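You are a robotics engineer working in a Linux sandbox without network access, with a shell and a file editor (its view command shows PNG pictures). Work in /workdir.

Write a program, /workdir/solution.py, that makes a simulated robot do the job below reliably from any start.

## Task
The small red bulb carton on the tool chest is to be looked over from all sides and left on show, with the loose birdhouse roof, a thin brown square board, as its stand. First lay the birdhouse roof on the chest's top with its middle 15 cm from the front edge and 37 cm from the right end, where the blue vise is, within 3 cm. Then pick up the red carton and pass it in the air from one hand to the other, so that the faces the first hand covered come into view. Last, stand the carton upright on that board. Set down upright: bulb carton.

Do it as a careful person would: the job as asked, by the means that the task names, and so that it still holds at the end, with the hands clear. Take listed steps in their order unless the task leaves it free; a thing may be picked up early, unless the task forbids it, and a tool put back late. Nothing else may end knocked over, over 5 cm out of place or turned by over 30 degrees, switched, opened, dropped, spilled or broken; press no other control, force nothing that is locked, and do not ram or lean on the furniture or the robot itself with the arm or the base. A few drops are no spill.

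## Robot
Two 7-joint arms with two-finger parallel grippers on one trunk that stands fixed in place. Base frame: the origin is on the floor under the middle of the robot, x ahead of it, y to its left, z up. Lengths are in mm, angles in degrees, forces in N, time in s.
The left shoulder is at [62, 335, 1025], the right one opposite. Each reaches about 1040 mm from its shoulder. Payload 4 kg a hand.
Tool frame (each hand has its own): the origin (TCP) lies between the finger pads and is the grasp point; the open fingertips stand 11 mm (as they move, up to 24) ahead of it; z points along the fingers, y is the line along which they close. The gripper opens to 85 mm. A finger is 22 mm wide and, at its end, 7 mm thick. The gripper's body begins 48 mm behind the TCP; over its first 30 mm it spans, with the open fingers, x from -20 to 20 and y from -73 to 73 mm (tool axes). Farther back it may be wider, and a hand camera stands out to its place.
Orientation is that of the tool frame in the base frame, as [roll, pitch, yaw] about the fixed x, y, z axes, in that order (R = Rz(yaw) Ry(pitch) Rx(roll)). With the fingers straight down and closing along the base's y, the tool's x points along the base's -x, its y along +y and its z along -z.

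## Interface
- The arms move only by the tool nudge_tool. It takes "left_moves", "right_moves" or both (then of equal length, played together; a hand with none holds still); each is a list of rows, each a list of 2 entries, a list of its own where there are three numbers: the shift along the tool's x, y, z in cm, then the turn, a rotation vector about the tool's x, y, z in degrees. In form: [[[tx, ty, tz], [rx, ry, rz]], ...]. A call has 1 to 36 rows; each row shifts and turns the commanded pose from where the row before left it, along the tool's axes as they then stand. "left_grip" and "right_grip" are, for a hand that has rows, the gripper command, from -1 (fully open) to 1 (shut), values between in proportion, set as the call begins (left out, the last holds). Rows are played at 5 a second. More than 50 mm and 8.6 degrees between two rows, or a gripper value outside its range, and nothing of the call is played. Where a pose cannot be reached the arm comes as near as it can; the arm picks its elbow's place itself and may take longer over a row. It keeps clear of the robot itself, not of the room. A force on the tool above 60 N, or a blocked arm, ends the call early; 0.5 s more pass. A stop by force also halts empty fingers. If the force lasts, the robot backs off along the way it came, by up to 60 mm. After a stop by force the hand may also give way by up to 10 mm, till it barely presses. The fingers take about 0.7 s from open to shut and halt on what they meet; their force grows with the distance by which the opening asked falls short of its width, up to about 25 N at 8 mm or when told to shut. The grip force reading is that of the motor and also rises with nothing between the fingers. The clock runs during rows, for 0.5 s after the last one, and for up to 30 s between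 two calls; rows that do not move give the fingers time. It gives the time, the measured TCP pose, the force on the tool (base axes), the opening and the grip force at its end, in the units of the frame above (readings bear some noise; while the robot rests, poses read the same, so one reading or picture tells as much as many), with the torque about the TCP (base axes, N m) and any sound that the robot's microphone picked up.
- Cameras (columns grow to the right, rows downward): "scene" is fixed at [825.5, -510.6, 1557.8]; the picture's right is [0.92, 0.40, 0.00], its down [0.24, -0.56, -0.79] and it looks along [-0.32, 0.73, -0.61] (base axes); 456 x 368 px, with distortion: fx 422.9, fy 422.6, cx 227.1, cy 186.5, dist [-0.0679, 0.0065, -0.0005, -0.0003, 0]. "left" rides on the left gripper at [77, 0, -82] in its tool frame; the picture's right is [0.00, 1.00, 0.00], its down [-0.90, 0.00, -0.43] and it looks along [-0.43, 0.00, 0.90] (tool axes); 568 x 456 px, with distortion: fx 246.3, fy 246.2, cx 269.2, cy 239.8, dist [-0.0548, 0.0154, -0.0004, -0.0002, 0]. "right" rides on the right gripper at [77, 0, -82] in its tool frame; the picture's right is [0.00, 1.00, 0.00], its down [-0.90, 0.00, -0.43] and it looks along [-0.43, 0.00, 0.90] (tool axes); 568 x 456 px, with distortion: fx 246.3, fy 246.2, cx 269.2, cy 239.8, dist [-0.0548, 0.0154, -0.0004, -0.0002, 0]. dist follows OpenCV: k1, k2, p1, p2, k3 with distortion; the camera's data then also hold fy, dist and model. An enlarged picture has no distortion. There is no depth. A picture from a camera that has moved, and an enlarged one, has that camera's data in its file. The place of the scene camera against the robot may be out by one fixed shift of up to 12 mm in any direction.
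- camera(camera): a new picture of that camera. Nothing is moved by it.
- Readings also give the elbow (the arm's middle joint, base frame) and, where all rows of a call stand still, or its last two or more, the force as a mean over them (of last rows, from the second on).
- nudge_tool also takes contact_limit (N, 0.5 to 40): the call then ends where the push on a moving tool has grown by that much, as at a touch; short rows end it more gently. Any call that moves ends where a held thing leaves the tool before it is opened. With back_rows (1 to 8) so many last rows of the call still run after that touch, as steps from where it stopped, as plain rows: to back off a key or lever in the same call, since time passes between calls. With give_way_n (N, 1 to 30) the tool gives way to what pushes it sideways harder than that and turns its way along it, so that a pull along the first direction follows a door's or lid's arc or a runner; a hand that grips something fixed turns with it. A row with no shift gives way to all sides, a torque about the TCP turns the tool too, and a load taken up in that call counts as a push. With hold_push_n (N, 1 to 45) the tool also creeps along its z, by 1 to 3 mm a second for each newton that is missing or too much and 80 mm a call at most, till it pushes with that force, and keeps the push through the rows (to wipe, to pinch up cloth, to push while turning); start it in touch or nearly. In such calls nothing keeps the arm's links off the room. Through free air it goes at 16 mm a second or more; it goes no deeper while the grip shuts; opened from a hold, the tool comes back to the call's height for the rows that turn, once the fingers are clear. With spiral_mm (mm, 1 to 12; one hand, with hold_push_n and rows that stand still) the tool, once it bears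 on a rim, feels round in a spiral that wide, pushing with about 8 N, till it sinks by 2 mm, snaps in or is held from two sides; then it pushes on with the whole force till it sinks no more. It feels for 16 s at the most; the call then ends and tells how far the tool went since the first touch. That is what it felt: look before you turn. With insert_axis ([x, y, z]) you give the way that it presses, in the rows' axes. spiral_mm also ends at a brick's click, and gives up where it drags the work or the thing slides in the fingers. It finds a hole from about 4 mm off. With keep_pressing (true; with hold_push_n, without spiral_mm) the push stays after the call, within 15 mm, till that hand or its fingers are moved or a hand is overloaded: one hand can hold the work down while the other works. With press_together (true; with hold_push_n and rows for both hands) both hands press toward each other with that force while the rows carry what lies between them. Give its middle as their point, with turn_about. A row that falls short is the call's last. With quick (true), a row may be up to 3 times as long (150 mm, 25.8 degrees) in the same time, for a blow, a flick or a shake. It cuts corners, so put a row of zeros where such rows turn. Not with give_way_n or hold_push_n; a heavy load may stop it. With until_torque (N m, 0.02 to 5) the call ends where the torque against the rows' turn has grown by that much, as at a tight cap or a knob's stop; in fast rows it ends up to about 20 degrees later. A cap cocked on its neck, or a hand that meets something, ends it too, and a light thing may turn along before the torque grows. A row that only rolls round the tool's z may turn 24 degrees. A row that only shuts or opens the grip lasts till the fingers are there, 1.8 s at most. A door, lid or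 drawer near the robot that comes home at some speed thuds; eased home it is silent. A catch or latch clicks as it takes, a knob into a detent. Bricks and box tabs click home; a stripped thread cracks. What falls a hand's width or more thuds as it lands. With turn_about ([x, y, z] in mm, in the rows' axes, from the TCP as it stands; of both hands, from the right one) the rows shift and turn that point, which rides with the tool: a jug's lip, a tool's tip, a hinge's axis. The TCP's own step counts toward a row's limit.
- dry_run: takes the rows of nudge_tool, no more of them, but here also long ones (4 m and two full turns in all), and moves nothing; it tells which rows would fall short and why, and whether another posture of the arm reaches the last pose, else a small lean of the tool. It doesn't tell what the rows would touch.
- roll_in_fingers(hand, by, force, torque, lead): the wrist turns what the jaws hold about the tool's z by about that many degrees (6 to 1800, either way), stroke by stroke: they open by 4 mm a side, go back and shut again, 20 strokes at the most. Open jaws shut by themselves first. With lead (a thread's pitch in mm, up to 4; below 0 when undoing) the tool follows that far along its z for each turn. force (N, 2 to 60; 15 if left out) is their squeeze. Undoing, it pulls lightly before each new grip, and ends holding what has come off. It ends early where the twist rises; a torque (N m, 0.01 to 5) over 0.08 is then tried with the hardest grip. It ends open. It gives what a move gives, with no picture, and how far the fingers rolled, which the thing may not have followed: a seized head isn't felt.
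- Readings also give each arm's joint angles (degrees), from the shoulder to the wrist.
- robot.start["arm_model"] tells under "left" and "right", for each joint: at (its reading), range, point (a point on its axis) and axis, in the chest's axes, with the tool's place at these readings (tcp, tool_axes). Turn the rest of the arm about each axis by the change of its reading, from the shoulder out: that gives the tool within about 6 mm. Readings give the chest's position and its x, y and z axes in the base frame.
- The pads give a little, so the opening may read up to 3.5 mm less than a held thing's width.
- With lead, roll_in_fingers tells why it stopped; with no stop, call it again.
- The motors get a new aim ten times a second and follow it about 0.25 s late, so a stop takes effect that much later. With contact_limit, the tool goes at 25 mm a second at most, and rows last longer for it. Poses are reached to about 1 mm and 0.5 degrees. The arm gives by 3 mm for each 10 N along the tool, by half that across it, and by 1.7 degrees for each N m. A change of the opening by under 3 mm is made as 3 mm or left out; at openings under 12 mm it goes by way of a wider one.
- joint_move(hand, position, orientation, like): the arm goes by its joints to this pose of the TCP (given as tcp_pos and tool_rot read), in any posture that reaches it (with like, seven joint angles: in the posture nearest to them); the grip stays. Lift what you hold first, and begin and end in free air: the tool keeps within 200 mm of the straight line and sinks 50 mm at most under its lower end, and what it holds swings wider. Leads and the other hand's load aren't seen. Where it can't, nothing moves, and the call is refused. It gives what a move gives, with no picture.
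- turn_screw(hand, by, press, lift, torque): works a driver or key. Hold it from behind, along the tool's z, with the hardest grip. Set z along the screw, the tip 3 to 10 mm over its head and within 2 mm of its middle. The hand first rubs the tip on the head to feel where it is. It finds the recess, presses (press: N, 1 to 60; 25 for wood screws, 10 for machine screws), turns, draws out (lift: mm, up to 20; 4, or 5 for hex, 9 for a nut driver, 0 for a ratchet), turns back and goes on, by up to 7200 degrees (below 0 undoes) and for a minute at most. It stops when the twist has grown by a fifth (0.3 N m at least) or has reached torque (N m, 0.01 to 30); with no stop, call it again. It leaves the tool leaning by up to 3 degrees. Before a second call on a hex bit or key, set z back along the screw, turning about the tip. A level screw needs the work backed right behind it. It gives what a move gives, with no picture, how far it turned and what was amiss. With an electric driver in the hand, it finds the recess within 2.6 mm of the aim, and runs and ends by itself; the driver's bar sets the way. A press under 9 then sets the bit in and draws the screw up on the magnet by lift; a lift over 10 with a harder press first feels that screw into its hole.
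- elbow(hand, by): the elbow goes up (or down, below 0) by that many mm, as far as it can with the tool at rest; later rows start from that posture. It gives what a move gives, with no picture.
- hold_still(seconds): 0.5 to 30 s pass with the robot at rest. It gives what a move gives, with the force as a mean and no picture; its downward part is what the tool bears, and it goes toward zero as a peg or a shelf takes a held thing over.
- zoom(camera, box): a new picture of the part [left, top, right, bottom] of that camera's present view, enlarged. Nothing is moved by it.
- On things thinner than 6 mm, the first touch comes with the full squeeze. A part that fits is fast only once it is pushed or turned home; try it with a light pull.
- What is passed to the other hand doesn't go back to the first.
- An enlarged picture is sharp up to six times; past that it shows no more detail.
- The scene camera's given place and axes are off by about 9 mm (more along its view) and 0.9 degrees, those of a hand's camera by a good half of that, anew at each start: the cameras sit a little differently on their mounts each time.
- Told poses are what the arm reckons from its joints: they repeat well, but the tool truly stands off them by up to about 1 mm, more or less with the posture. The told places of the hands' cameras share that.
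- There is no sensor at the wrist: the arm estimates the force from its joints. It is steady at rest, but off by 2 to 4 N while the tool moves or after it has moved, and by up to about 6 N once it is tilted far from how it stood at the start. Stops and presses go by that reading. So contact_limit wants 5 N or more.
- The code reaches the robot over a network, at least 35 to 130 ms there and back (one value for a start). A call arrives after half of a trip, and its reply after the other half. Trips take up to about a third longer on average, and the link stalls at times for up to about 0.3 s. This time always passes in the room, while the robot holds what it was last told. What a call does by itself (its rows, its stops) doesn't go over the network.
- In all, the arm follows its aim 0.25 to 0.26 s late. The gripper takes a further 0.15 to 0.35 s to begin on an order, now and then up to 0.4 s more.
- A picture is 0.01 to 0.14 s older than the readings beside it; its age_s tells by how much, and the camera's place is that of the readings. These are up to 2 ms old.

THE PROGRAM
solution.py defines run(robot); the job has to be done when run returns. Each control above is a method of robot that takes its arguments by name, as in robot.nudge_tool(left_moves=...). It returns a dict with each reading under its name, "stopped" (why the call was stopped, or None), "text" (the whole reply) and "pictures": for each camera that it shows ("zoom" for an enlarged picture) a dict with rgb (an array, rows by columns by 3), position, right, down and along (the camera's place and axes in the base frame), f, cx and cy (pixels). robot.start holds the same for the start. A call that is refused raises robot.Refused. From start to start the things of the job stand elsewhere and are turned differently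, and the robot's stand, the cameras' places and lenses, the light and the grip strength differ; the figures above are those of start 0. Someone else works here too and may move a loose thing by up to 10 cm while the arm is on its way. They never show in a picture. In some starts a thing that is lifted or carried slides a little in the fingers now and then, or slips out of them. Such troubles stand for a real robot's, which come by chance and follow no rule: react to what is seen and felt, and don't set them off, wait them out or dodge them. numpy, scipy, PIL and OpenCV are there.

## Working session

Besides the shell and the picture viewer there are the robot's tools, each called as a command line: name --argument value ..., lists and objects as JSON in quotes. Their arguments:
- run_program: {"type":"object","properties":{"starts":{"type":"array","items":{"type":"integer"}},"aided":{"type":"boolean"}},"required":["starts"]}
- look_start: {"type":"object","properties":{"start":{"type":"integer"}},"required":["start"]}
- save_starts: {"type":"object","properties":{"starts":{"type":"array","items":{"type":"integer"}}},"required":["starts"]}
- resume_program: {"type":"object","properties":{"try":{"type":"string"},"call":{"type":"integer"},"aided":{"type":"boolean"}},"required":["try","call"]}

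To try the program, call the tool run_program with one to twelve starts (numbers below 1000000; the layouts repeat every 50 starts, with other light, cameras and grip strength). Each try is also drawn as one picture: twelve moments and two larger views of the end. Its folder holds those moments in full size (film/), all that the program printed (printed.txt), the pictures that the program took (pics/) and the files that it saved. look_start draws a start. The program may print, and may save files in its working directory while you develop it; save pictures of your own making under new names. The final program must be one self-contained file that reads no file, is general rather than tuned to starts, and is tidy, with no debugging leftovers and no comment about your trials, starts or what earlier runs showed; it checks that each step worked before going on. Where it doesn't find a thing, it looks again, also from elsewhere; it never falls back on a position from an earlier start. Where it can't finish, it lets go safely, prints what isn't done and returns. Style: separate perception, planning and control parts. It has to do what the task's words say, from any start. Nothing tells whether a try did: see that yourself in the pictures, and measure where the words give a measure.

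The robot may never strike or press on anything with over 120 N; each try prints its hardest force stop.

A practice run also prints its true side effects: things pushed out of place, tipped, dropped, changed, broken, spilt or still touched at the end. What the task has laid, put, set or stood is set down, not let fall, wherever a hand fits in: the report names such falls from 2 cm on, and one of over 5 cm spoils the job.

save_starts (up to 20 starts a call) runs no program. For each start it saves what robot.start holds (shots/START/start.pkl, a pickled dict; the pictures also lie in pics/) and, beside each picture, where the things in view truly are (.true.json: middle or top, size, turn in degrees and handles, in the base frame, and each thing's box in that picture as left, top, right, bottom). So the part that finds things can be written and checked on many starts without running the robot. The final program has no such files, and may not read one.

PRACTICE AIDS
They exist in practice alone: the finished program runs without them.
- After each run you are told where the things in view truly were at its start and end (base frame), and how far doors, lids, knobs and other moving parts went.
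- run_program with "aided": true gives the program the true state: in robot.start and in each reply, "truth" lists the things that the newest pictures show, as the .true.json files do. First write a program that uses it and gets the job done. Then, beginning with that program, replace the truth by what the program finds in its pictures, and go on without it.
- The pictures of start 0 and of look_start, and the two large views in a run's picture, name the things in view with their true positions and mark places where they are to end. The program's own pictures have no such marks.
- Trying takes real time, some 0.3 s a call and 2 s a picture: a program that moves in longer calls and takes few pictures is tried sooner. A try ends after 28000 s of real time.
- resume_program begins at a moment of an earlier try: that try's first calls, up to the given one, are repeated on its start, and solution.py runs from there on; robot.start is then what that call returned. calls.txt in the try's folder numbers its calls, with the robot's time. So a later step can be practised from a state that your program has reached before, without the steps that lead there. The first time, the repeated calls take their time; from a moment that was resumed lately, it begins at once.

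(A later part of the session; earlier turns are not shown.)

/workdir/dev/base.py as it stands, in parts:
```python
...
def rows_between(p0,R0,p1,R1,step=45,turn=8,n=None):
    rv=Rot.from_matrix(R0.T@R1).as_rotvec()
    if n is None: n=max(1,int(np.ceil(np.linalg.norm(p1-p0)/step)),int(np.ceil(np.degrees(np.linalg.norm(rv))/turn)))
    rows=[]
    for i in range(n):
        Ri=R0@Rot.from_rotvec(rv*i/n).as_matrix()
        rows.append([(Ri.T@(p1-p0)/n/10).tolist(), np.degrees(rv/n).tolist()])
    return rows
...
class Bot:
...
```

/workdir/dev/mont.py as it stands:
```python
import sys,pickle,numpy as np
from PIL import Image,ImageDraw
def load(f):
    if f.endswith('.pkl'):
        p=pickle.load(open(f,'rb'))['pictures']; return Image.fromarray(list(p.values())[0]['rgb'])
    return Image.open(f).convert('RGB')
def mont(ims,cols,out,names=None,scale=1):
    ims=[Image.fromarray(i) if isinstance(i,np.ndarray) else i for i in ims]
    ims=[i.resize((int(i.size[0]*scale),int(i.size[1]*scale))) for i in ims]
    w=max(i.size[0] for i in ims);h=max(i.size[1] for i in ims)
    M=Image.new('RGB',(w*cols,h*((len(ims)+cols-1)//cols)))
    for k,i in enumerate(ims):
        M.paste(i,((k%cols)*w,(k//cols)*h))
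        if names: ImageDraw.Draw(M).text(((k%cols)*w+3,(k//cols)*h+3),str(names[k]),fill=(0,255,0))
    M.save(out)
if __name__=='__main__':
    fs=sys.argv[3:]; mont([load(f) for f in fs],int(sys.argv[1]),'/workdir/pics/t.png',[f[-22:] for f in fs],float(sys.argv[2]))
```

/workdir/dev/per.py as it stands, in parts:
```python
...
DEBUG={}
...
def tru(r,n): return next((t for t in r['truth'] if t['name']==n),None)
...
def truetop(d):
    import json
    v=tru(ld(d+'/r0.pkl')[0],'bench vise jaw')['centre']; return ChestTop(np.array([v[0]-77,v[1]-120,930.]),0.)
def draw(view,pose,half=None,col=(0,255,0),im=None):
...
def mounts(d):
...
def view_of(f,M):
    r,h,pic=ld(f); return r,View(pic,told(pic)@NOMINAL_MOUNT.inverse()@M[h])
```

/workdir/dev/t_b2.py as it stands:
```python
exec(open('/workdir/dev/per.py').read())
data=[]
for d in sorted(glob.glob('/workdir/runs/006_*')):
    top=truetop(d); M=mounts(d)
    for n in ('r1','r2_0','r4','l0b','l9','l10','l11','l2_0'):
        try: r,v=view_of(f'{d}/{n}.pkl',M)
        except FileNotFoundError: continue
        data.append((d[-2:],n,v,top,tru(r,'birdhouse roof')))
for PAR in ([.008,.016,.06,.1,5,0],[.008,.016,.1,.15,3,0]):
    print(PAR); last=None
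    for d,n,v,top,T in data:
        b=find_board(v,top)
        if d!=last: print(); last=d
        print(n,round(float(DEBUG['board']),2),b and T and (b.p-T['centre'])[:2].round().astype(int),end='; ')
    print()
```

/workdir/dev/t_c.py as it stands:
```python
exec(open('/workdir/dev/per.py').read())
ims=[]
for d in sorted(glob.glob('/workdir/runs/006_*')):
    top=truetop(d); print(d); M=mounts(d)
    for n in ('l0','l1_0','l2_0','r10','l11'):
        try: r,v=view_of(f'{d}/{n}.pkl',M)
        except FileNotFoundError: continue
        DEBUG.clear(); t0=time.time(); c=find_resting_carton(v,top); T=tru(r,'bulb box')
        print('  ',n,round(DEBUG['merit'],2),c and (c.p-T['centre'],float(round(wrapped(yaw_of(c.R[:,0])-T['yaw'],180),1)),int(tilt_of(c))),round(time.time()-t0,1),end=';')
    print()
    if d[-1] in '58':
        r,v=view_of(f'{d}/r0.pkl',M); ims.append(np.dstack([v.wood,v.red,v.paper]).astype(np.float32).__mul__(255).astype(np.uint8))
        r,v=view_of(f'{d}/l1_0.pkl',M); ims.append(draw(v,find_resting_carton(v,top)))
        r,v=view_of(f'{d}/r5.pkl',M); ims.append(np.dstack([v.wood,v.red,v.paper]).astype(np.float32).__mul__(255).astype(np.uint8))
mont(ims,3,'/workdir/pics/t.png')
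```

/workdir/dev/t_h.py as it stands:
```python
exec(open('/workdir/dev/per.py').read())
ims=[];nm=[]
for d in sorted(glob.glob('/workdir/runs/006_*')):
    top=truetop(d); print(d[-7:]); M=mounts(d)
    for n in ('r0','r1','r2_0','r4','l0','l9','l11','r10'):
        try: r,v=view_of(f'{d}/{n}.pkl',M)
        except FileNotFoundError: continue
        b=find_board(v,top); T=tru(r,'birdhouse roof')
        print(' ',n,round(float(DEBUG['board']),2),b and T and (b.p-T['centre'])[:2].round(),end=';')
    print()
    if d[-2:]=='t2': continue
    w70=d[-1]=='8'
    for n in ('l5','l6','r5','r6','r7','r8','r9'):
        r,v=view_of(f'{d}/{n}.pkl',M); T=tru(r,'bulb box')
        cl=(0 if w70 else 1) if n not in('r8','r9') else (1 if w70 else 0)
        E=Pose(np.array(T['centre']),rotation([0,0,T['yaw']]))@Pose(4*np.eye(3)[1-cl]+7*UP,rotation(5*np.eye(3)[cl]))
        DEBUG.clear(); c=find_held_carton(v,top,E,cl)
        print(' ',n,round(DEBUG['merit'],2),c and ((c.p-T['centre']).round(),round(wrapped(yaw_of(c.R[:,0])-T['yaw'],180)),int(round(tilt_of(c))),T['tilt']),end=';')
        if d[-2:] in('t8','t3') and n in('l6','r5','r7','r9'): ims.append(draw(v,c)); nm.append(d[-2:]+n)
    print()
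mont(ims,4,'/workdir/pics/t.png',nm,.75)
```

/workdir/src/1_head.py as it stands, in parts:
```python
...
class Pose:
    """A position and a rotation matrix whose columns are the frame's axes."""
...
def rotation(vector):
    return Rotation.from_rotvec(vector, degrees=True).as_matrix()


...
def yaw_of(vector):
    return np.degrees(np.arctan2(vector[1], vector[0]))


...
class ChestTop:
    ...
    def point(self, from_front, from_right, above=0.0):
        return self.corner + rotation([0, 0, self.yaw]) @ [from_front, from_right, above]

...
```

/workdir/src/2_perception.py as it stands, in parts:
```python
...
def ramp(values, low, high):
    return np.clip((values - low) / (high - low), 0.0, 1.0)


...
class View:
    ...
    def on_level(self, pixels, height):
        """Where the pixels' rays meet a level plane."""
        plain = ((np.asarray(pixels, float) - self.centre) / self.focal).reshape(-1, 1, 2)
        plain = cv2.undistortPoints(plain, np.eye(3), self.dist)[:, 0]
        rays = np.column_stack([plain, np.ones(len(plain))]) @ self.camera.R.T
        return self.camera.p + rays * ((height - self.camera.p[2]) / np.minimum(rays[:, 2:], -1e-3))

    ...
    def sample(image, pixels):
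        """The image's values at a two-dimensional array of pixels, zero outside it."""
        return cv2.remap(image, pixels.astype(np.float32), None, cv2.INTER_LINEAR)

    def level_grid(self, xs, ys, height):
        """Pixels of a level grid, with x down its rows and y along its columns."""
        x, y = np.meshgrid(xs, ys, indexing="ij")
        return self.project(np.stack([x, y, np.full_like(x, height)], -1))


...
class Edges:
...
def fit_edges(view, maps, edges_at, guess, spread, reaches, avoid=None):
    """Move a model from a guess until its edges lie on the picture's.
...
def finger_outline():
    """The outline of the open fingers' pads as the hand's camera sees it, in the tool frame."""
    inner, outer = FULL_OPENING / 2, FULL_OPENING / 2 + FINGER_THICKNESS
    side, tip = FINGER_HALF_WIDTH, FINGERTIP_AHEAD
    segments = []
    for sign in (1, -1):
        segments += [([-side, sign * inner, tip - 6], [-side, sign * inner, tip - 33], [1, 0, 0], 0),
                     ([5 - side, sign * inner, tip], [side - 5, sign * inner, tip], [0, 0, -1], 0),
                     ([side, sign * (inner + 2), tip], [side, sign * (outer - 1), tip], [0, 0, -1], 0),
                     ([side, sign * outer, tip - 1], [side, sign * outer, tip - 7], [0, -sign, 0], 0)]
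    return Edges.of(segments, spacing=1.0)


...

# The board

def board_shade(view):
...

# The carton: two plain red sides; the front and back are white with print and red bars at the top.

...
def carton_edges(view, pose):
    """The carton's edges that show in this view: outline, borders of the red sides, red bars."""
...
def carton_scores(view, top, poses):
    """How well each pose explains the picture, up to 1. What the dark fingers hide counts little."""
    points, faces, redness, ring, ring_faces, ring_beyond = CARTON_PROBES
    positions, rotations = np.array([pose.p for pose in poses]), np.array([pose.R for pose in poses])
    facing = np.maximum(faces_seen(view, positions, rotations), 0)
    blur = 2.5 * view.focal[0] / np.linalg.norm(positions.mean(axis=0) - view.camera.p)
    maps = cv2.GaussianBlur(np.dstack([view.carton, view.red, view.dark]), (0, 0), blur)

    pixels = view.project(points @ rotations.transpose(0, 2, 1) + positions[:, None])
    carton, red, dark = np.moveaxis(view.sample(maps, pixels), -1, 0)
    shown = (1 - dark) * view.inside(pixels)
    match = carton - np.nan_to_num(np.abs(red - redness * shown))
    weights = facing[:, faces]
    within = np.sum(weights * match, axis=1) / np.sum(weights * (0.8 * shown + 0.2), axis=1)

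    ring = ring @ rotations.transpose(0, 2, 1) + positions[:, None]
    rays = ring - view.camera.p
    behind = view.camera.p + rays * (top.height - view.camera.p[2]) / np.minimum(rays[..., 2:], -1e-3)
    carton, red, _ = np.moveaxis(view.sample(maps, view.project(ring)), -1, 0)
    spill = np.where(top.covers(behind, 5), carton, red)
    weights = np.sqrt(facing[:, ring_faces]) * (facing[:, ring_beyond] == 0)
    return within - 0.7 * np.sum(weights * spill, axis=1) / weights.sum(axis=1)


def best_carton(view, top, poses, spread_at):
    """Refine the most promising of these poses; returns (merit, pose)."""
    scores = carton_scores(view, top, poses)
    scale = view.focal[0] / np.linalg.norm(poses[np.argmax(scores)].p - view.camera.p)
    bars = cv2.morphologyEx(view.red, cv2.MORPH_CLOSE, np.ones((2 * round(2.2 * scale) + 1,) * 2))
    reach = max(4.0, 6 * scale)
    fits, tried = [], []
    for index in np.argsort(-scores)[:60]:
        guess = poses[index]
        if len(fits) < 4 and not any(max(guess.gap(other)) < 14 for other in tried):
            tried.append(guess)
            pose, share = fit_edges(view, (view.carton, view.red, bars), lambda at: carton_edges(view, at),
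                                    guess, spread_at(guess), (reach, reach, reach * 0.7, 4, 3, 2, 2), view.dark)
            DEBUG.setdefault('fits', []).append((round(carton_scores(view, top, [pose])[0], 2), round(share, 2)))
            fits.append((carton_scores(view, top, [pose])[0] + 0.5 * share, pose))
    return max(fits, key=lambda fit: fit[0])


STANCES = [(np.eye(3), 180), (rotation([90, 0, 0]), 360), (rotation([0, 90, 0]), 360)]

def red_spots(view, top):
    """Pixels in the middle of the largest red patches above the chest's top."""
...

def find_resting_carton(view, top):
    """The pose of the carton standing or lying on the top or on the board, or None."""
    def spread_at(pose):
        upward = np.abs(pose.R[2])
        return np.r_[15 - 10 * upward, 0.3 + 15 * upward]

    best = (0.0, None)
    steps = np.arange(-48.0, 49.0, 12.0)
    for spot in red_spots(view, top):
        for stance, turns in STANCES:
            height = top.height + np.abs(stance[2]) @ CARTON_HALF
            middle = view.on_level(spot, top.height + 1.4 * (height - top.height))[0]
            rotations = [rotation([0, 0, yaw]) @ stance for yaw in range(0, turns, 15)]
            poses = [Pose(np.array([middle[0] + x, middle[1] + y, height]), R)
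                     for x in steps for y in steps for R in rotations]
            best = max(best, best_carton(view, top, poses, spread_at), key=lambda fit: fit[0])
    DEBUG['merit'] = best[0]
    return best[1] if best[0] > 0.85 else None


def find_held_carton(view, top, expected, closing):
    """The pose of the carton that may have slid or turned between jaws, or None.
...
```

View /workdir/pics/t.png

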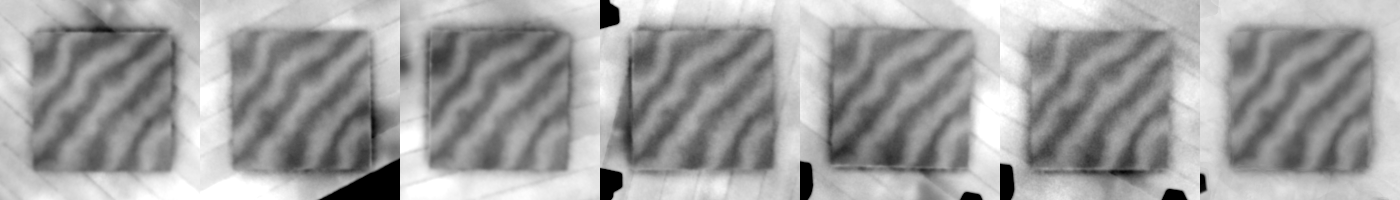

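```bash
cd /workdir && python3 - <<'EOF'
s=open('src/2_perception.py').read()
a=s.index("# The board\n"); b=s.index("# The carton: two plain")
s=s[:a]+'''# The board: the waves of its grain in cells of 10 mm, from dark (0) to light (9).

BOARD_GRAIN = """
    86477643256436 64374334664257 31473367642675 32563774226733 55635742257436
    87427525674247 74267438841365 52664267413752 34621574246533 46512762476267
    76225622772576 52167312752753 20275103611642 44565104402633"""
SHADE_PER_STEP = 0.015
SHADE_OF_TOP = 13


def board_shade(view):
    """A map in which the top's grain all but cancels and the board stands out darker."""
    red, blue = np.log(view.rgb[..., 0] + 3), np.log(view.rgb[..., 2] + 3)
    return cv2.GaussianBlur(red - 0.45 * blue, (0, 0), 0.6)


def relief(shade, valid, cell):
    """The shade less its surroundings' mean, so that shadows and glare drop out."""
    def blurred(image):
        return cv2.GaussianBlur(image, (0, 0), 12.0 / cell)
    return np.clip(shade - blurred(shade * valid) / np.maximum(blurred(valid), 1e-3), -0.045, 0.045) * valid


def board_pattern(yaw, cell):
    """The relief of the board at this yaw and of a rim of the top around it, and their extent."""
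    grain = np.array([[int(digit) for digit in row] for row in BOARD_GRAIN.split()], np.float32)
    steps = np.arange(-120.0, 120.1, cell)
    local = np.stack(np.meshgrid(steps, steps, indexing="ij"), -1) @ rotation([0, 0, yaw])[:2, :2]
    cells = ((local[..., ::-1] / BOARD_SIDE + 0.5) * len(grain) - 0.5).astype(np.float32)
    shade = cv2.remap(grain, cells, None, cv2.INTER_CUBIC, borderMode=cv2.BORDER_REPLICATE)
    beyond = np.abs(local).max(axis=-1) - BOARD_SIDE / 2
    shade = (shade + (SHADE_OF_TOP - shade) * ramp(beyond, -2, 4)).astype(np.float32) * SHADE_PER_STEP
    extent = (beyond < 15).astype(np.float32)
    return relief(shade, np.ones_like(shade), cell) * extent, extent


def find_board(view, top):
    """The pose of the middle of the board's upper face, or None."""
    shade, usable = board_shade(view), cv2.erode(view.wood, np.ones((3, 3)))

    def best_match(centre, span, cell, yaws):
        steps = np.arange(-span - 120.0, span + 120.1, cell)
        pixels = view.level_grid(centre[0] + steps, centre[1] + steps, centre[2])
        seen = relief(view.sample(shade, pixels), (view.sample(usable, pixels) > 0.99).astype(np.float32), cell)
        matches = []
        for yaw in yaws:
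            pattern, extent = board_pattern(yaw, cell)
            power = np.sum(pattern ** 2)
            energy = np.maximum(cv2.matchTemplate(seen ** 2, extent, cv2.TM_CCORR), 0.5 * power)
            likeness = cv2.matchTemplate(seen, pattern, cv2.TM_CCORR) / np.sqrt(energy * power)
            _, score, _, (column, row) = cv2.minMaxLoc(likeness)
            matches.append((score, centre + [row * cell - span, column * cell - span, 0], yaw))
        return max(matches, key=lambda match: match[0])

    middle = top.point(CHEST_DEPTH / 2, top.local(view.camera.p)[1], BOARD_THICKNESS)
    _, middle, yaw = best_match(middle, 480, 4.0, np.arange(0, 360, 6))
    score, middle, yaw = best_match(middle, 12, 1.5, yaw + np.arange(-6, 6.1, 1.5))
    DEBUG['board'] = score
    return Pose(middle, rotation([0, 0, yaw])) if score > 0.0 else None


'''+s[b:]
open('src/2_perception.py','w').write(s)
EOF
sed -i 's/^for PAR in .*/for PAR in [0]:/' dev/t_b2.py; time python3 dev/t_b2.py
```

```text
0

r1 0.74 [-3  5]; r2_0 0.76 [-2  2]; r4 0.72 [-3  2]; l0b 0.5 [ 7 -3]; l9 0.55 [ 6 -1]; l10 0.44 [-2 13]; l11 0.41 [-4 12]; l2_0 0.21 [ 86 627]; 
r1 0.7 [0 5]; r2_0 0.79 [0 0]; r4 0.73 [-2  1]; l0b 0.67 [ 0 11]; l9 0.36 [  96 -162]; l10 0.51 [-4 13]; l11 0.53 [ 0 10]; l2_0 0.22 [380 387]; 
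r1 0.69 [0 2]; r2_0 0.78 [-1 -1]; r4 0.7 [ 0 -2]; l0b 0.62 [-8  9]; l2_0 0.22 [244 172]; 
r1 0.71 [4 3]; r2_0 0.68 [2 2]; r4 0.7 [1 0]; l0b 0.41 [-12  16]; l9 0.32 [5 0]; l10 0.4 [ 6 12]; l11 0.41 [5 9]; l2_0 0.22 [ 125 1079]; 
r1 0.73 [5 0]; r2_0 0.82 [0 0]; r4 0.74 [0 2]; l0b 0.59 [-2  7]; l9 0.52 [3 5]; l10 0.46 [-2 20]; l11 0.49 [-4 18]; l2_0 0.2 [-20 636]; 
r1 0.69 [-2  1]; r2_0 0.77 [-2  1]; r4 0.74 [-4  2]; l0b 0.61 [-4  9]; l9 0.59 [4 4]; l10 0.37 [4 4]; l11 0.38 [0 5]; l2_0 0.19 [-16 644]; 
real	0m10.424s
user	0m10.216s
sys	0m0.375s
```

```bash
cd /workdir && python3 - <<'EOF'
s=open('src/2_perception.py').read()
s=s.replace("def board_pattern(yaw, cell):","def board_pattern(yaw, cell, rim):").replace("extent = (beyond < 15)","extent = (beyond < rim)")
s=s.replace("def best_match(centre, span, cell, yaws):","def best_match(centre, span, cell, yaws, rim):").replace("board_pattern(yaw, cell)\n","board_pattern(yaw, cell, rim)\n")
s=s.replace("np.arange(0, 360, 6))","np.arange(0, 360, 6), rim=15)").replace("best_match(middle, 12, 1.5, yaw + np.arange(-6, 6.1, 1.5))","best_match(middle, 18, 1.5, yaw + np.arange(-6, 6.1, 1.5), rim=-3)")
open('src/2_perception.py','w').write(s)
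EOF
python3 dev/t_b2.py
cat > dev/t_h2.py <<'EOF'
exec(open('/workdir/dev/per.py').read())
d='/workdir/runs/006_start5'; top=truetop(d); M=mounts(d); r,v=view_of(d+'/r9.pkl',M); T=tru(r,'bulb box'); cl=0
E=Pose(np.array(T['centre']),rotation([0,0,T['yaw']]))
c=find_held_carton(v,top,E@Pose(4*np.eye(3)[1-cl]+7*UP,rotation(5*np.eye(3)[cl])),cl); print(DEBUG,carton_scores(v,top,[E]))
mont([draw(v,E,col=(0,0,255),im=draw(v,c)),(np.dstack([v.dark,v.red,v.paper])*255).astype(np.uint8)],2,'/workdir/pics/t.png')
EOF
python3 dev/t_h2.py
```

```text
0

r1 0.93 [0 4]; r2_0 0.92 [2 2]; r4 0.9 [2 2]; l0b 0.82 [ 2 -3]; l9 0.69 [ 2 -2]; l10 0.51 [ 0 13]; l11 0.41 [-1 14]; l2_0 0.31 [ 86 628]; 
r1 0.91 [1 3]; r2_0 0.92 [0 0]; r4 0.91 [-2  2]; l0b 0.87 [1 8]; l9 0.51 [  96 -161]; l10 0.65 [1 7]; l11 0.59 [0 9]; l2_0 0.11 [376 389]; 
r1 0.94 [2 0]; r2_0 0.94 [ 0 -2]; r4 0.9 [ 2 -3]; l0b 0.84 [-5  5]; l2_0 0.36 [244 174]; 
r1 0.93 [4 1]; r2_0 0.89 [ 1 -1]; r4 0.9 [1 0]; l0b 0.54 [-12  16]; l9 0.4 [5 0]; l10 0.5 [5 6]; l11 0.49 [6 8]; l2_0 0.32 [ 125 1073]; 
r1 0.94 [6 0]; r2_0 0.93 [2 0]; r4 0.91 [2 2]; l0b 0.85 [-4  5]; l9 0.62 [2 4]; l10 0.48 [-1 20]; l11 0.49 [-1 18]; l2_0 0.3 [-20 636]; 
r1 0.91 [0 1]; r2_0 0.91 [0 1]; r4 0.91 [-1  2]; l0b 0.85 [-7  9]; l9 0.69 [2 3]; l10 0.48 [1 4]; l11 0.43 [-2  3]; l2_0 0.3 [-16 641]; 
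{'fits': [(np.float64(0.77), np.float64(0.04)), (np.float64(0.82), np.float64(0.05)), (np.float64(0.8), np.float64(0.05)), (np.float64(0.81), np.float64(0.03))], 'merit': np.float64(0.844149130293834)} [0.7]
```

View /workdir/pics/t.png

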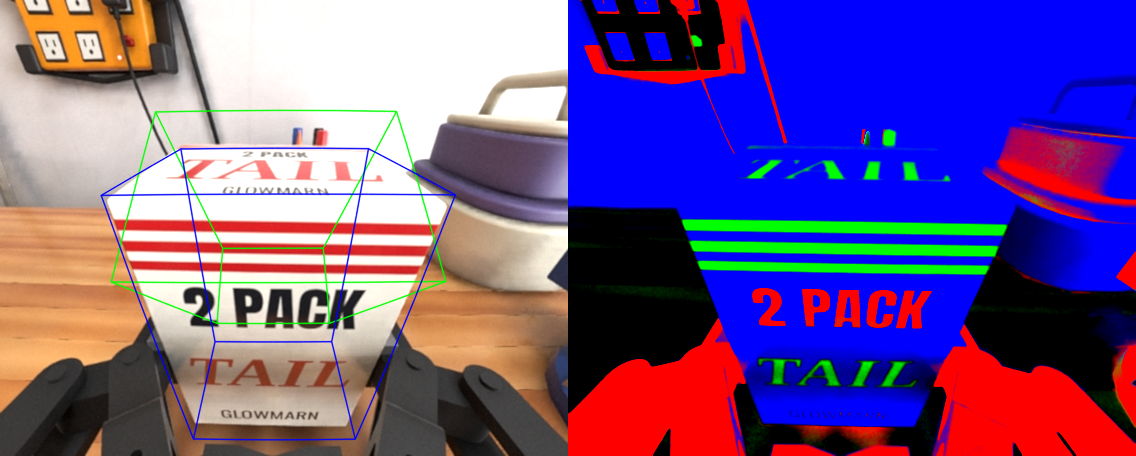

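```bash
cd /workdir
python3 - <<'EOF'
s=open('src/2_perception.py').read()
s=s.replace("    inner, outer = FULL_OPENING / 2, FULL_OPENING / 2 + FINGER_THICKNESS\n","    inner, outer = FULL_OPENING / 2 + 0.6, FULL_OPENING / 2 + FINGER_THICKNESS\n")
s=s.replace('''def find_board(view, top):
    """The pose of the middle of the board's upper face, or None."""''','''def find_board(view, top, near=None):
    """The pose of the middle of the board's upper face, or None.

    With near, it is only sought close to that pose, and a part of it will do.
    """''')
a=s.index("    middle = top.point(CHEST_DEPTH / 2, top.local(view.camera.p)[1], BOARD_THICKNESS)"); b=s.index("# The carton: two plain")
s=s[:a]+'''    if near is None:
        middle = top.point(CHEST_DEPTH / 2, top.local(view.camera.p)[1], BOARD_THICKNESS)
        _, middle, yaw = best_match(middle, 480, 4.0, np.arange(0, 360, 6), rim=15)
    else:
        middle, yaw = near.p, yaw_of(near.R[:, 0])
    score, middle, yaw = best_match(middle, 18, 1.5, yaw + np.arange(-6, 6.1, 1.5), rim=-3)
    DEBUG['board'] = score
    return Pose(middle, rotation([0, 0, yaw])) if score > (0.6 if near is None else 0.4) else None


'''+s[b:]
s=s.replace("    weights = facing[:, faces]\n","    weights = facing[:, faces] * np.where((redness > 0) & (redness < 1), 3.0, 1.0)\n")
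a=s.index("def best_carton"); b=s.index("STANCES = ")
s=s[:a]+'''def best_carton(view, top, poses, spread_at, likeliest=()):
    """Refine the likeliest poses and the most promising of the others: (merit, pose)."""
    scores = carton_scores(view, top, poses)
    guesses = list(likeliest)
    for index in np.argsort(-scores)[:80]:
        if len(guesses) < 5 and not any(max(poses[index].gap(other)) < 14 for other in guesses):
            guesses.append(poses[index])
    scale = view.focal[0] / np.linalg.norm(guesses[0].p - view.camera.p)
    bars = cv2.morphologyEx(view.red, cv2.MORPH_CLOSE, np.ones((2 * round(2.2 * scale) + 1,) * 2))
    reach = max(4.0, 6 * scale)
    fits = []
    for guess in guesses:
        pose, share = fit_edges(view, (view.carton, view.red, bars), lambda at: carton_edges(view, at),
                                guess, spread_at(guess), (reach, reach, reach * 0.7, 4, 3, 2, 2), view.dark)
        DEBUG.setdefault('fits', []).append((float(round(carton_scores(view, top, [pose])[0], 2)), float(round(share, 2))))
        fits.append((carton_scores(view, top, [pose])[0] + 0.6 * share if share > 0.25 else 0.0, pose))
    return max(fits, key=lambda fit: fit[0])


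'''+s[b:]
a=s.index("def find_resting_carton"); 
s=s[:a]+'''def resting_spread(pose):
    upward = np.abs(pose.R[2])
    return np.r_[15 - 7 * upward, 0.3 + 15 * upward]


def find_resting_carton(view, top, near=None):
    """The pose of the carton standing or lying on the top or on the board, or None.

    With near, it is only sought close to that pose.
    """
    steps = np.arange(-48.0, 49.0, 12.0)
    fits = [(0.0, None)]
    if near is not None:
        poses = [Pose(near.p + [x, y, 0], rotation([0, 0, yaw]) @ near.R)
                 for x in steps[3:-3] for y in steps[3:-3] for yaw in (-15, 0, 15)]
        fits.append(best_carton(view, top, poses, resting_spread, [near]))
    for spot in red_spots(view, top) if near is None else ():
        for stance, turns in STANCES:
            half_height = np.abs(stance[2]) @ CARTON_HALF
            middle = view.on_level(spot, top.height + 1.4 * half_height)[0] - 0.4 * half_height * UP
            rotations = [rotation([0, 0, yaw]) @ stance for yaw in range(0, turns, 15)]
            poses = [Pose(middle + [x, y, 0], R) for x in steps for y in steps for R in rotations]
            fits.append(best_carton(view, top, poses, resting_spread))
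    merit, pose = max(fits, key=lambda fit: fit[0])
    DEBUG['merit'] = merit
    return pose if merit > 1.0 else None


def find_held_carton(view, top, expected, closing):
    """The pose of the carton that may have slid or turned between jaws, or None.

    closing is the carton's axis along which the jaws close.
    """
    pinched, sideways = np.eye(3)[closing], np.eye(3)[1 - closing]
    poses = [expected @ Pose(side * sideways + lift * UP, rotation(turn * pinched))
             for side in range(-18, 19, 6) for lift in range(-36, 13, 6) for turn in range(-24, 25, 8)]
    spread = np.r_[10 - 7 * pinched, 1.5 + 10 * pinched]
    merit, pose = best_carton(view, top, poses, lambda _: spread, [expected])
    DEBUG['merit'] = merit
    return pose if merit > 0.85 else None


'''
open('src/2_perception.py','w').write(s)
EOF
sed -i "s/for n in ('r0','r1','r2_0','r4','l0','l9','l11','r10'):/for n in ():/" dev/t_h.py; python3 dev/t_h.py | sed 's/array//g'; python3 dev/t_c.py | sed 's/array//g'
cat dev/base.py > solution.py; cat >> solution.py <<'EOF'
def run(robot):
    b=Bot(robot); p,R=b.pose('left')
    for tgt in ([450,200,1150],[800,200,1150]):
        r=robot.dry_run(left_moves=rows_between(p,R,np.array(tgt,float),R,n=2)); print({k:v for k,v in r.items() if k!='truth'})
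    try: robot.joint_move(hand='left',position=[1200,0,1200],orientation=[180,0,180])
    except robot.Refused as e: print('REF',e)
EOF
```

```text
_start1

  l5 1.34 (([-0., -0.,  1.]), 0, 0, 0);  l6 1.3 (([-1.,  0., -0.]), 0, 1, 0);  r5 1.23 (([-1.,  1.,  1.]), 0, 0, 0);  r6 1.23 (([0., 3., 1.]), 0, 0, 0);  r7 1.03 (([1., 3., 1.]), 0, 0, 0);  r8 1.17 (([ 1.,  3., -0.]), 0, 0, 1);  r9 1.14 (([1., 2., 0.]), 0, 1, 1);
start17

  l5 1.1 (([12.,  5.,  2.]), 0, 18, 0);  l6 1.33 (([ 2., -0., -1.]), 0, 2, 0);  r5 1.17 (([-2., -1.,  0.]), 0, 0, 0);  r6 1.19 (([-1., -0., -1.]), 0, 0, 0);  r7 1.02 (([-1., -1., -0.]), 0, 0, 0);  r8 1.1 (([-1., -1., -1.]), 0, 0, 0);  r9 1.11 (([-1., -1., -1.]), 1, 1, 1);
_start2

_start3

  l5 1.26 (([ 1.,  2., -3.]), 0, 3, 0);  l6 1.31 (([ 1., -1., -1.]), 0, 2, 1);  r5 1.24 (([-0., -0.,  3.]), 0, 1, 1);  r6 1.24 (([1., 0., 2.]), 0, 1, 1);  r7 1.04 (([1., 0., 1.]), 0, 1, 1);  r8 1.13 (([1., 0., 2.]), 0, 1, 1);  r9 1.14 (([1., 1., 2.]), 0, 2, 1);
_start5

  l5 1.35 (([-1., -1., -0.]), 0, 0, 0);  l6 1.37 (([ 1., -2., -1.]), 0, 3, 0);  r5 1.22 (([3., 0., 3.]), 0, 1, 0);  r6 1.23 (([3., 2., 2.]), -1, 0, 0);  r7 1.01 (([3., 2., 1.]), -1, 1, 0);  r8 1.14 (([2., 3., 1.]), -1, 0, 1);  r9 1.11 (([3., 1., 0.]), -1, 3, 3);
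_start8

  l5 1.26 (([-4., -2., -0.]), 0, 6, 0);  l6 1.31 (([-9.,  8.,  3.]), 0, 12, 2);  r5 1.22 (([0., 1., 0.]), 0, 3, 2);  r6 1.22 (([-0.,  2., -0.]), 0, 3, 2);  r7 1.17 (([-0.,  1., -1.]), 0, 3, 2);  r8 1.18 (([ 0.,  1., -1.]), 0, 2, 1);  r9 1.17 (([ 1.,  1., -1.]), 0, 1, 1);
/workdir/runs/006_start1
   l0 1.08 (([ 0.8, -1.3,  2.9]), -2.2, 0) 1.0;   l1_0 1.48 (([1.3, 0.2, 1.1]), -0.9, 0) 1.0;   l2_0 1.46 (([ 0.6, -0.2,  0.6]), -0.3, 0) 1.1;   r10 1.31 (([0.3, 3.2, 1. ]), 0.3, 0) 1.6;   l11 1.23 (([ 0.5, -3.6, -2.1]), -0.1, 0) 1.5;
/workdir/runs/006_start17
   l0 1.26 (([ 8.6, -5.9, -0.3]), -16.9, 0) 1.0;   l1_0 1.38 (([-0.4,  1.2,  4.3]), -0.9, 0) 0.5;   l2_0 1.34 (([0.7, 1.5, 0.6]), -0.7, 0) 1.0;   r10 1.28 (([-0.4, -0.2,  0.5]), 0.3, 0) 1.5;   l11 1.29 (([ 3.4,  0.4, -0.2]), -0.7, 0) 1.5;
/workdir/runs/006_start2
   l0 1.18 (([-4.7,  1.3,  0.7]), -0.9, 0) 1.1;   l1_0 1.39 (([-1.9,  2.2,  0.6]), -0.2, 0) 1.5;   l2_0 1.34 (([-1.1,  2. , -0.5]), 0.7, 0) 1.5;
/workdir/runs/006_start3
   l0 1.02 (([3.4, 3.1, 2. ]), -2.5, 0) 1.0;   l1_0 1.46 (([-0.9,  1.5,  1.2]), -0.0, 0) 1.0;   l2_0 1.47 (([-0.6,  1.1, -0.5]), 0.1, 0) 1.6;   r10 1.27 (([1.6, 1.3, 2. ]), -0.3, 0) 1.5;   l11 1.29 (([ 3.9, -1. ,  0.2]), -1.0, 0) 1.5;
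/workdir/runs/006_start5
   l0 1.48 (([-1.7,  0.7,  5.2]), -0.8, 0) 1.0;   l1_0 1.5 (([-1.5,  0.1,  3. ]), -0.9, 0) 1.1;   l2_0 1.49 (([-0.9,  0.3,  0.6]), -0.3, 0) 1.1;   r10 1.26 (([3.2, 0.1, 0.9]), -1.7, 0) 1.7;   l11 1.31 (([ 0.4, -1.7, -3. ]), -1.3, 0) 1.6;
/workdir/runs/006_start8
   l0 1.4 (([0.7, 1.4, 0.9]), -0.1, 0) 1.0;   l1_0 1.37 (([-0.1,  1.1, -0.5]), 0.1, 0) 1.1;   l2_0 1.37 (([ 0.3,  0. , -0. ]), 0.3, 0) 1.2;   r10 1.33 (([ 0.1, -0.5,  0. ]), -2.2, 0) 1.1;   l11 0.67 None 1.5;
```

run_program --starts '[0]' --aided true

```text
start 0: the program ran to its end; ended at 0 s after 3 calls; force stops 0; side effects: none; picture: runs/008_start0/film.png
truly, at the start (base frame, mm): birdhouse roof middle [801.0, 75.0, 935.0], turned -57.0 degrees; tool chest top top [805.0, 580.0, 930.0], turned -90.0 degrees; bulb box middle [710.0, 532.0, 985.0], turned 3.0 degrees; bench vise screw middle [540.0, -255.0, 1003.0], turned to 3780.0 degrees (shut 0.0, open 7200.0); bench vise jaw middle [647.0, -280.0, 1009.0], slid to 42.0 (shut 0.0, open 80.0)
truly, at the end (base frame, mm): birdhouse roof middle [801.0, 75.0, 935.0], turned -57.0 degrees; tool chest top top [805.0, 580.0, 930.0], turned -90.0 degrees; bulb box middle [710.0, 532.0, 985.0], turned 3.0 degrees; bench vise screw middle [540.0, -255.0, 1003.0], turned to 3780.0 degrees (shut 0.0, open 7200.0); bench vise jaw middle [647.0, -280.0, 1009.0], slid to 42.0 (shut 0.0, open 80.0)
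truly, parts that move: bench vise screw turns from 0 (shut) to 7200 (open) degrees: 3780 at the start, 3780 to 3780 on the way, 3780 at the end; bench vise jaw slides from 0 (shut) to 80 (open) mm: 42 at the start, 42 to 42 on the way, 42 at the end
{'stopped': None, 'text': 'every row is in reach', 'every row is in reach': '', 'pictures': {}}
{'stopped': None, 'text': 'left hand would fall short: row 2 (row 2: joint 6 at its end (1 is at the shoulder); short by 184.0 mm and 0.0 degrees; no clear posture reaches the last pose from here)', 'left hand would fall short': 'row 2 (row 2: joint 6 at its end (1 is at the shoulder); short by 184.0 mm and 0.0 degrees; no clear posture reaches the last pose from here)', 'pictures': {}}
REF it found no way there; nothing moved
```

```bash
cd /workdir; ls; cat src/1_head.py
```

```text
dev
pics
runs
shots
solution.py
src
start0
"""Lay the birdhouse roof in its place, pass the bulb carton from hand to hand, stand it on the roof.

Lengths are in mm, angles in degrees and poses in the base frame, unless said otherwise.
The parts, in order: geometry, perception, planning, control and the job itself.
"""
import itertools
from dataclasses import dataclass

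import cv2
import numpy as np
from scipy.spatial.transform import Rotation

# The things. The carton's axes run across its printed face, from its front to its back, and up.
BOARD_SIDE = 140.0
BOARD_THICKNESS = 11.0
CARTON_SIZE = np.array([70.0, 50.0, 110.0])
CARTON_HALF = CARTON_SIZE / 2
CHEST_DEPTH = 470.0

# The board's place on the chest's top.
GOAL_FROM_FRONT = 150.0
GOAL_FROM_RIGHT = 370.0

# The robot.
SHOULDER = {"left": np.array([62.0, 335.0, 1025.0]), "right": np.array([62.0, -335.0, 1025.0])}
WRIST_BEHIND_TCP = 310.0
FULL_OPENING = 85.0
FINGERTIP_AHEAD = 11.0
FINGER_HALF_WIDTH = 11.0
FINGER_THICKNESS = 7.0
CAMERA_PLACE = np.array([77.0, 0.0, -82.0])
CAMERA_PITCH = 25.45

UP = np.array([0.0, 0.0, 1.0])


class Unfinished(Exception):
    """The job cannot be carried on; the message says why."""


# ---------------------------------------------------------------------------------------------
# Geometry
# ---------------------------------------------------------------------------------------------

@dataclass
class Pose:
    """A position and a rotation matrix whose columns are the frame's axes."""
    p: np.ndarray
    R: np.ndarray

    def __matmul__(self, other):
        return Pose(self.p + self.R @ other.p, self.R @ other.R)

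    def inverse(self):
        return Pose(-self.R.T @ self.p, self.R.T)

    def points(self, local):
        return local @ self.R.T + self.p

    def shifted(self, by):
        return Pose(self.p + by, self.R)

    def backed(self, by):
        """Drawn back along its own z."""
        return self.shifted(-by * self.R[:, 2])

    def gap(self, other):
        """Distance and angle to another pose."""
        return np.linalg.norm(other.p - self.p), np.linalg.norm(rotation_vector(self.R.T @ other.R))


def rotation(vector):
    return Rotation.from_rotvec(vector, degrees=True).as_matrix()


def rotation_vector(matrix):
    return Rotation.from_matrix(matrix).as_rotvec(degrees=True)


def unit(vector):
    return vector / np.maximum(np.linalg.norm(vector, axis=-1, keepdims=True), 1e-9)


def heading(yaw):
    return np.array([np.cos(np.radians(yaw)), np.sin(np.radians(yaw)), 0.0])


def yaw_of(vector):
    return np.degrees(np.arctan2(vector[1], vector[0]))


def wrapped(angle, period=360.0):
    return (angle + period / 2) % period - period / 2


def tilt_of(pose):
    return np.degrees(np.arccos(np.clip(pose.R[2, 2], -1.0, 1.0)))


def tool_axes(yaw, lean):
    """Fingers leaning from straight down toward the heading yaw, with the camera on top."""
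    return rotation([0, 0, yaw]) @ rotation([0, -lean, 0]) @ np.diag([1.0, -1.0, -1.0])


@dataclass
class ChestTop:
    """The chest's top: its front right corner and the heading from its front to its back."""
    corner: np.ndarray
    yaw: float

    @property
    def height(self):
        return self.corner[2]

    def point(self, from_front, from_right, above=0.0):
        return self.corner + rotation([0, 0, self.yaw]) @ [from_front, from_right, above]

    def local(self, points):
        """Distances from the front edge and from the right end, and the height above the top."""
        return (points - self.corner) @ rotation([0, 0, self.yaw])

    def covers(self, points, margin=0.0):
        local = self.local(points)
        return ((local[..., 0] > margin) & (local[..., 0] < CHEST_DEPTH - margin)
                & (local[..., 1] > margin))
```

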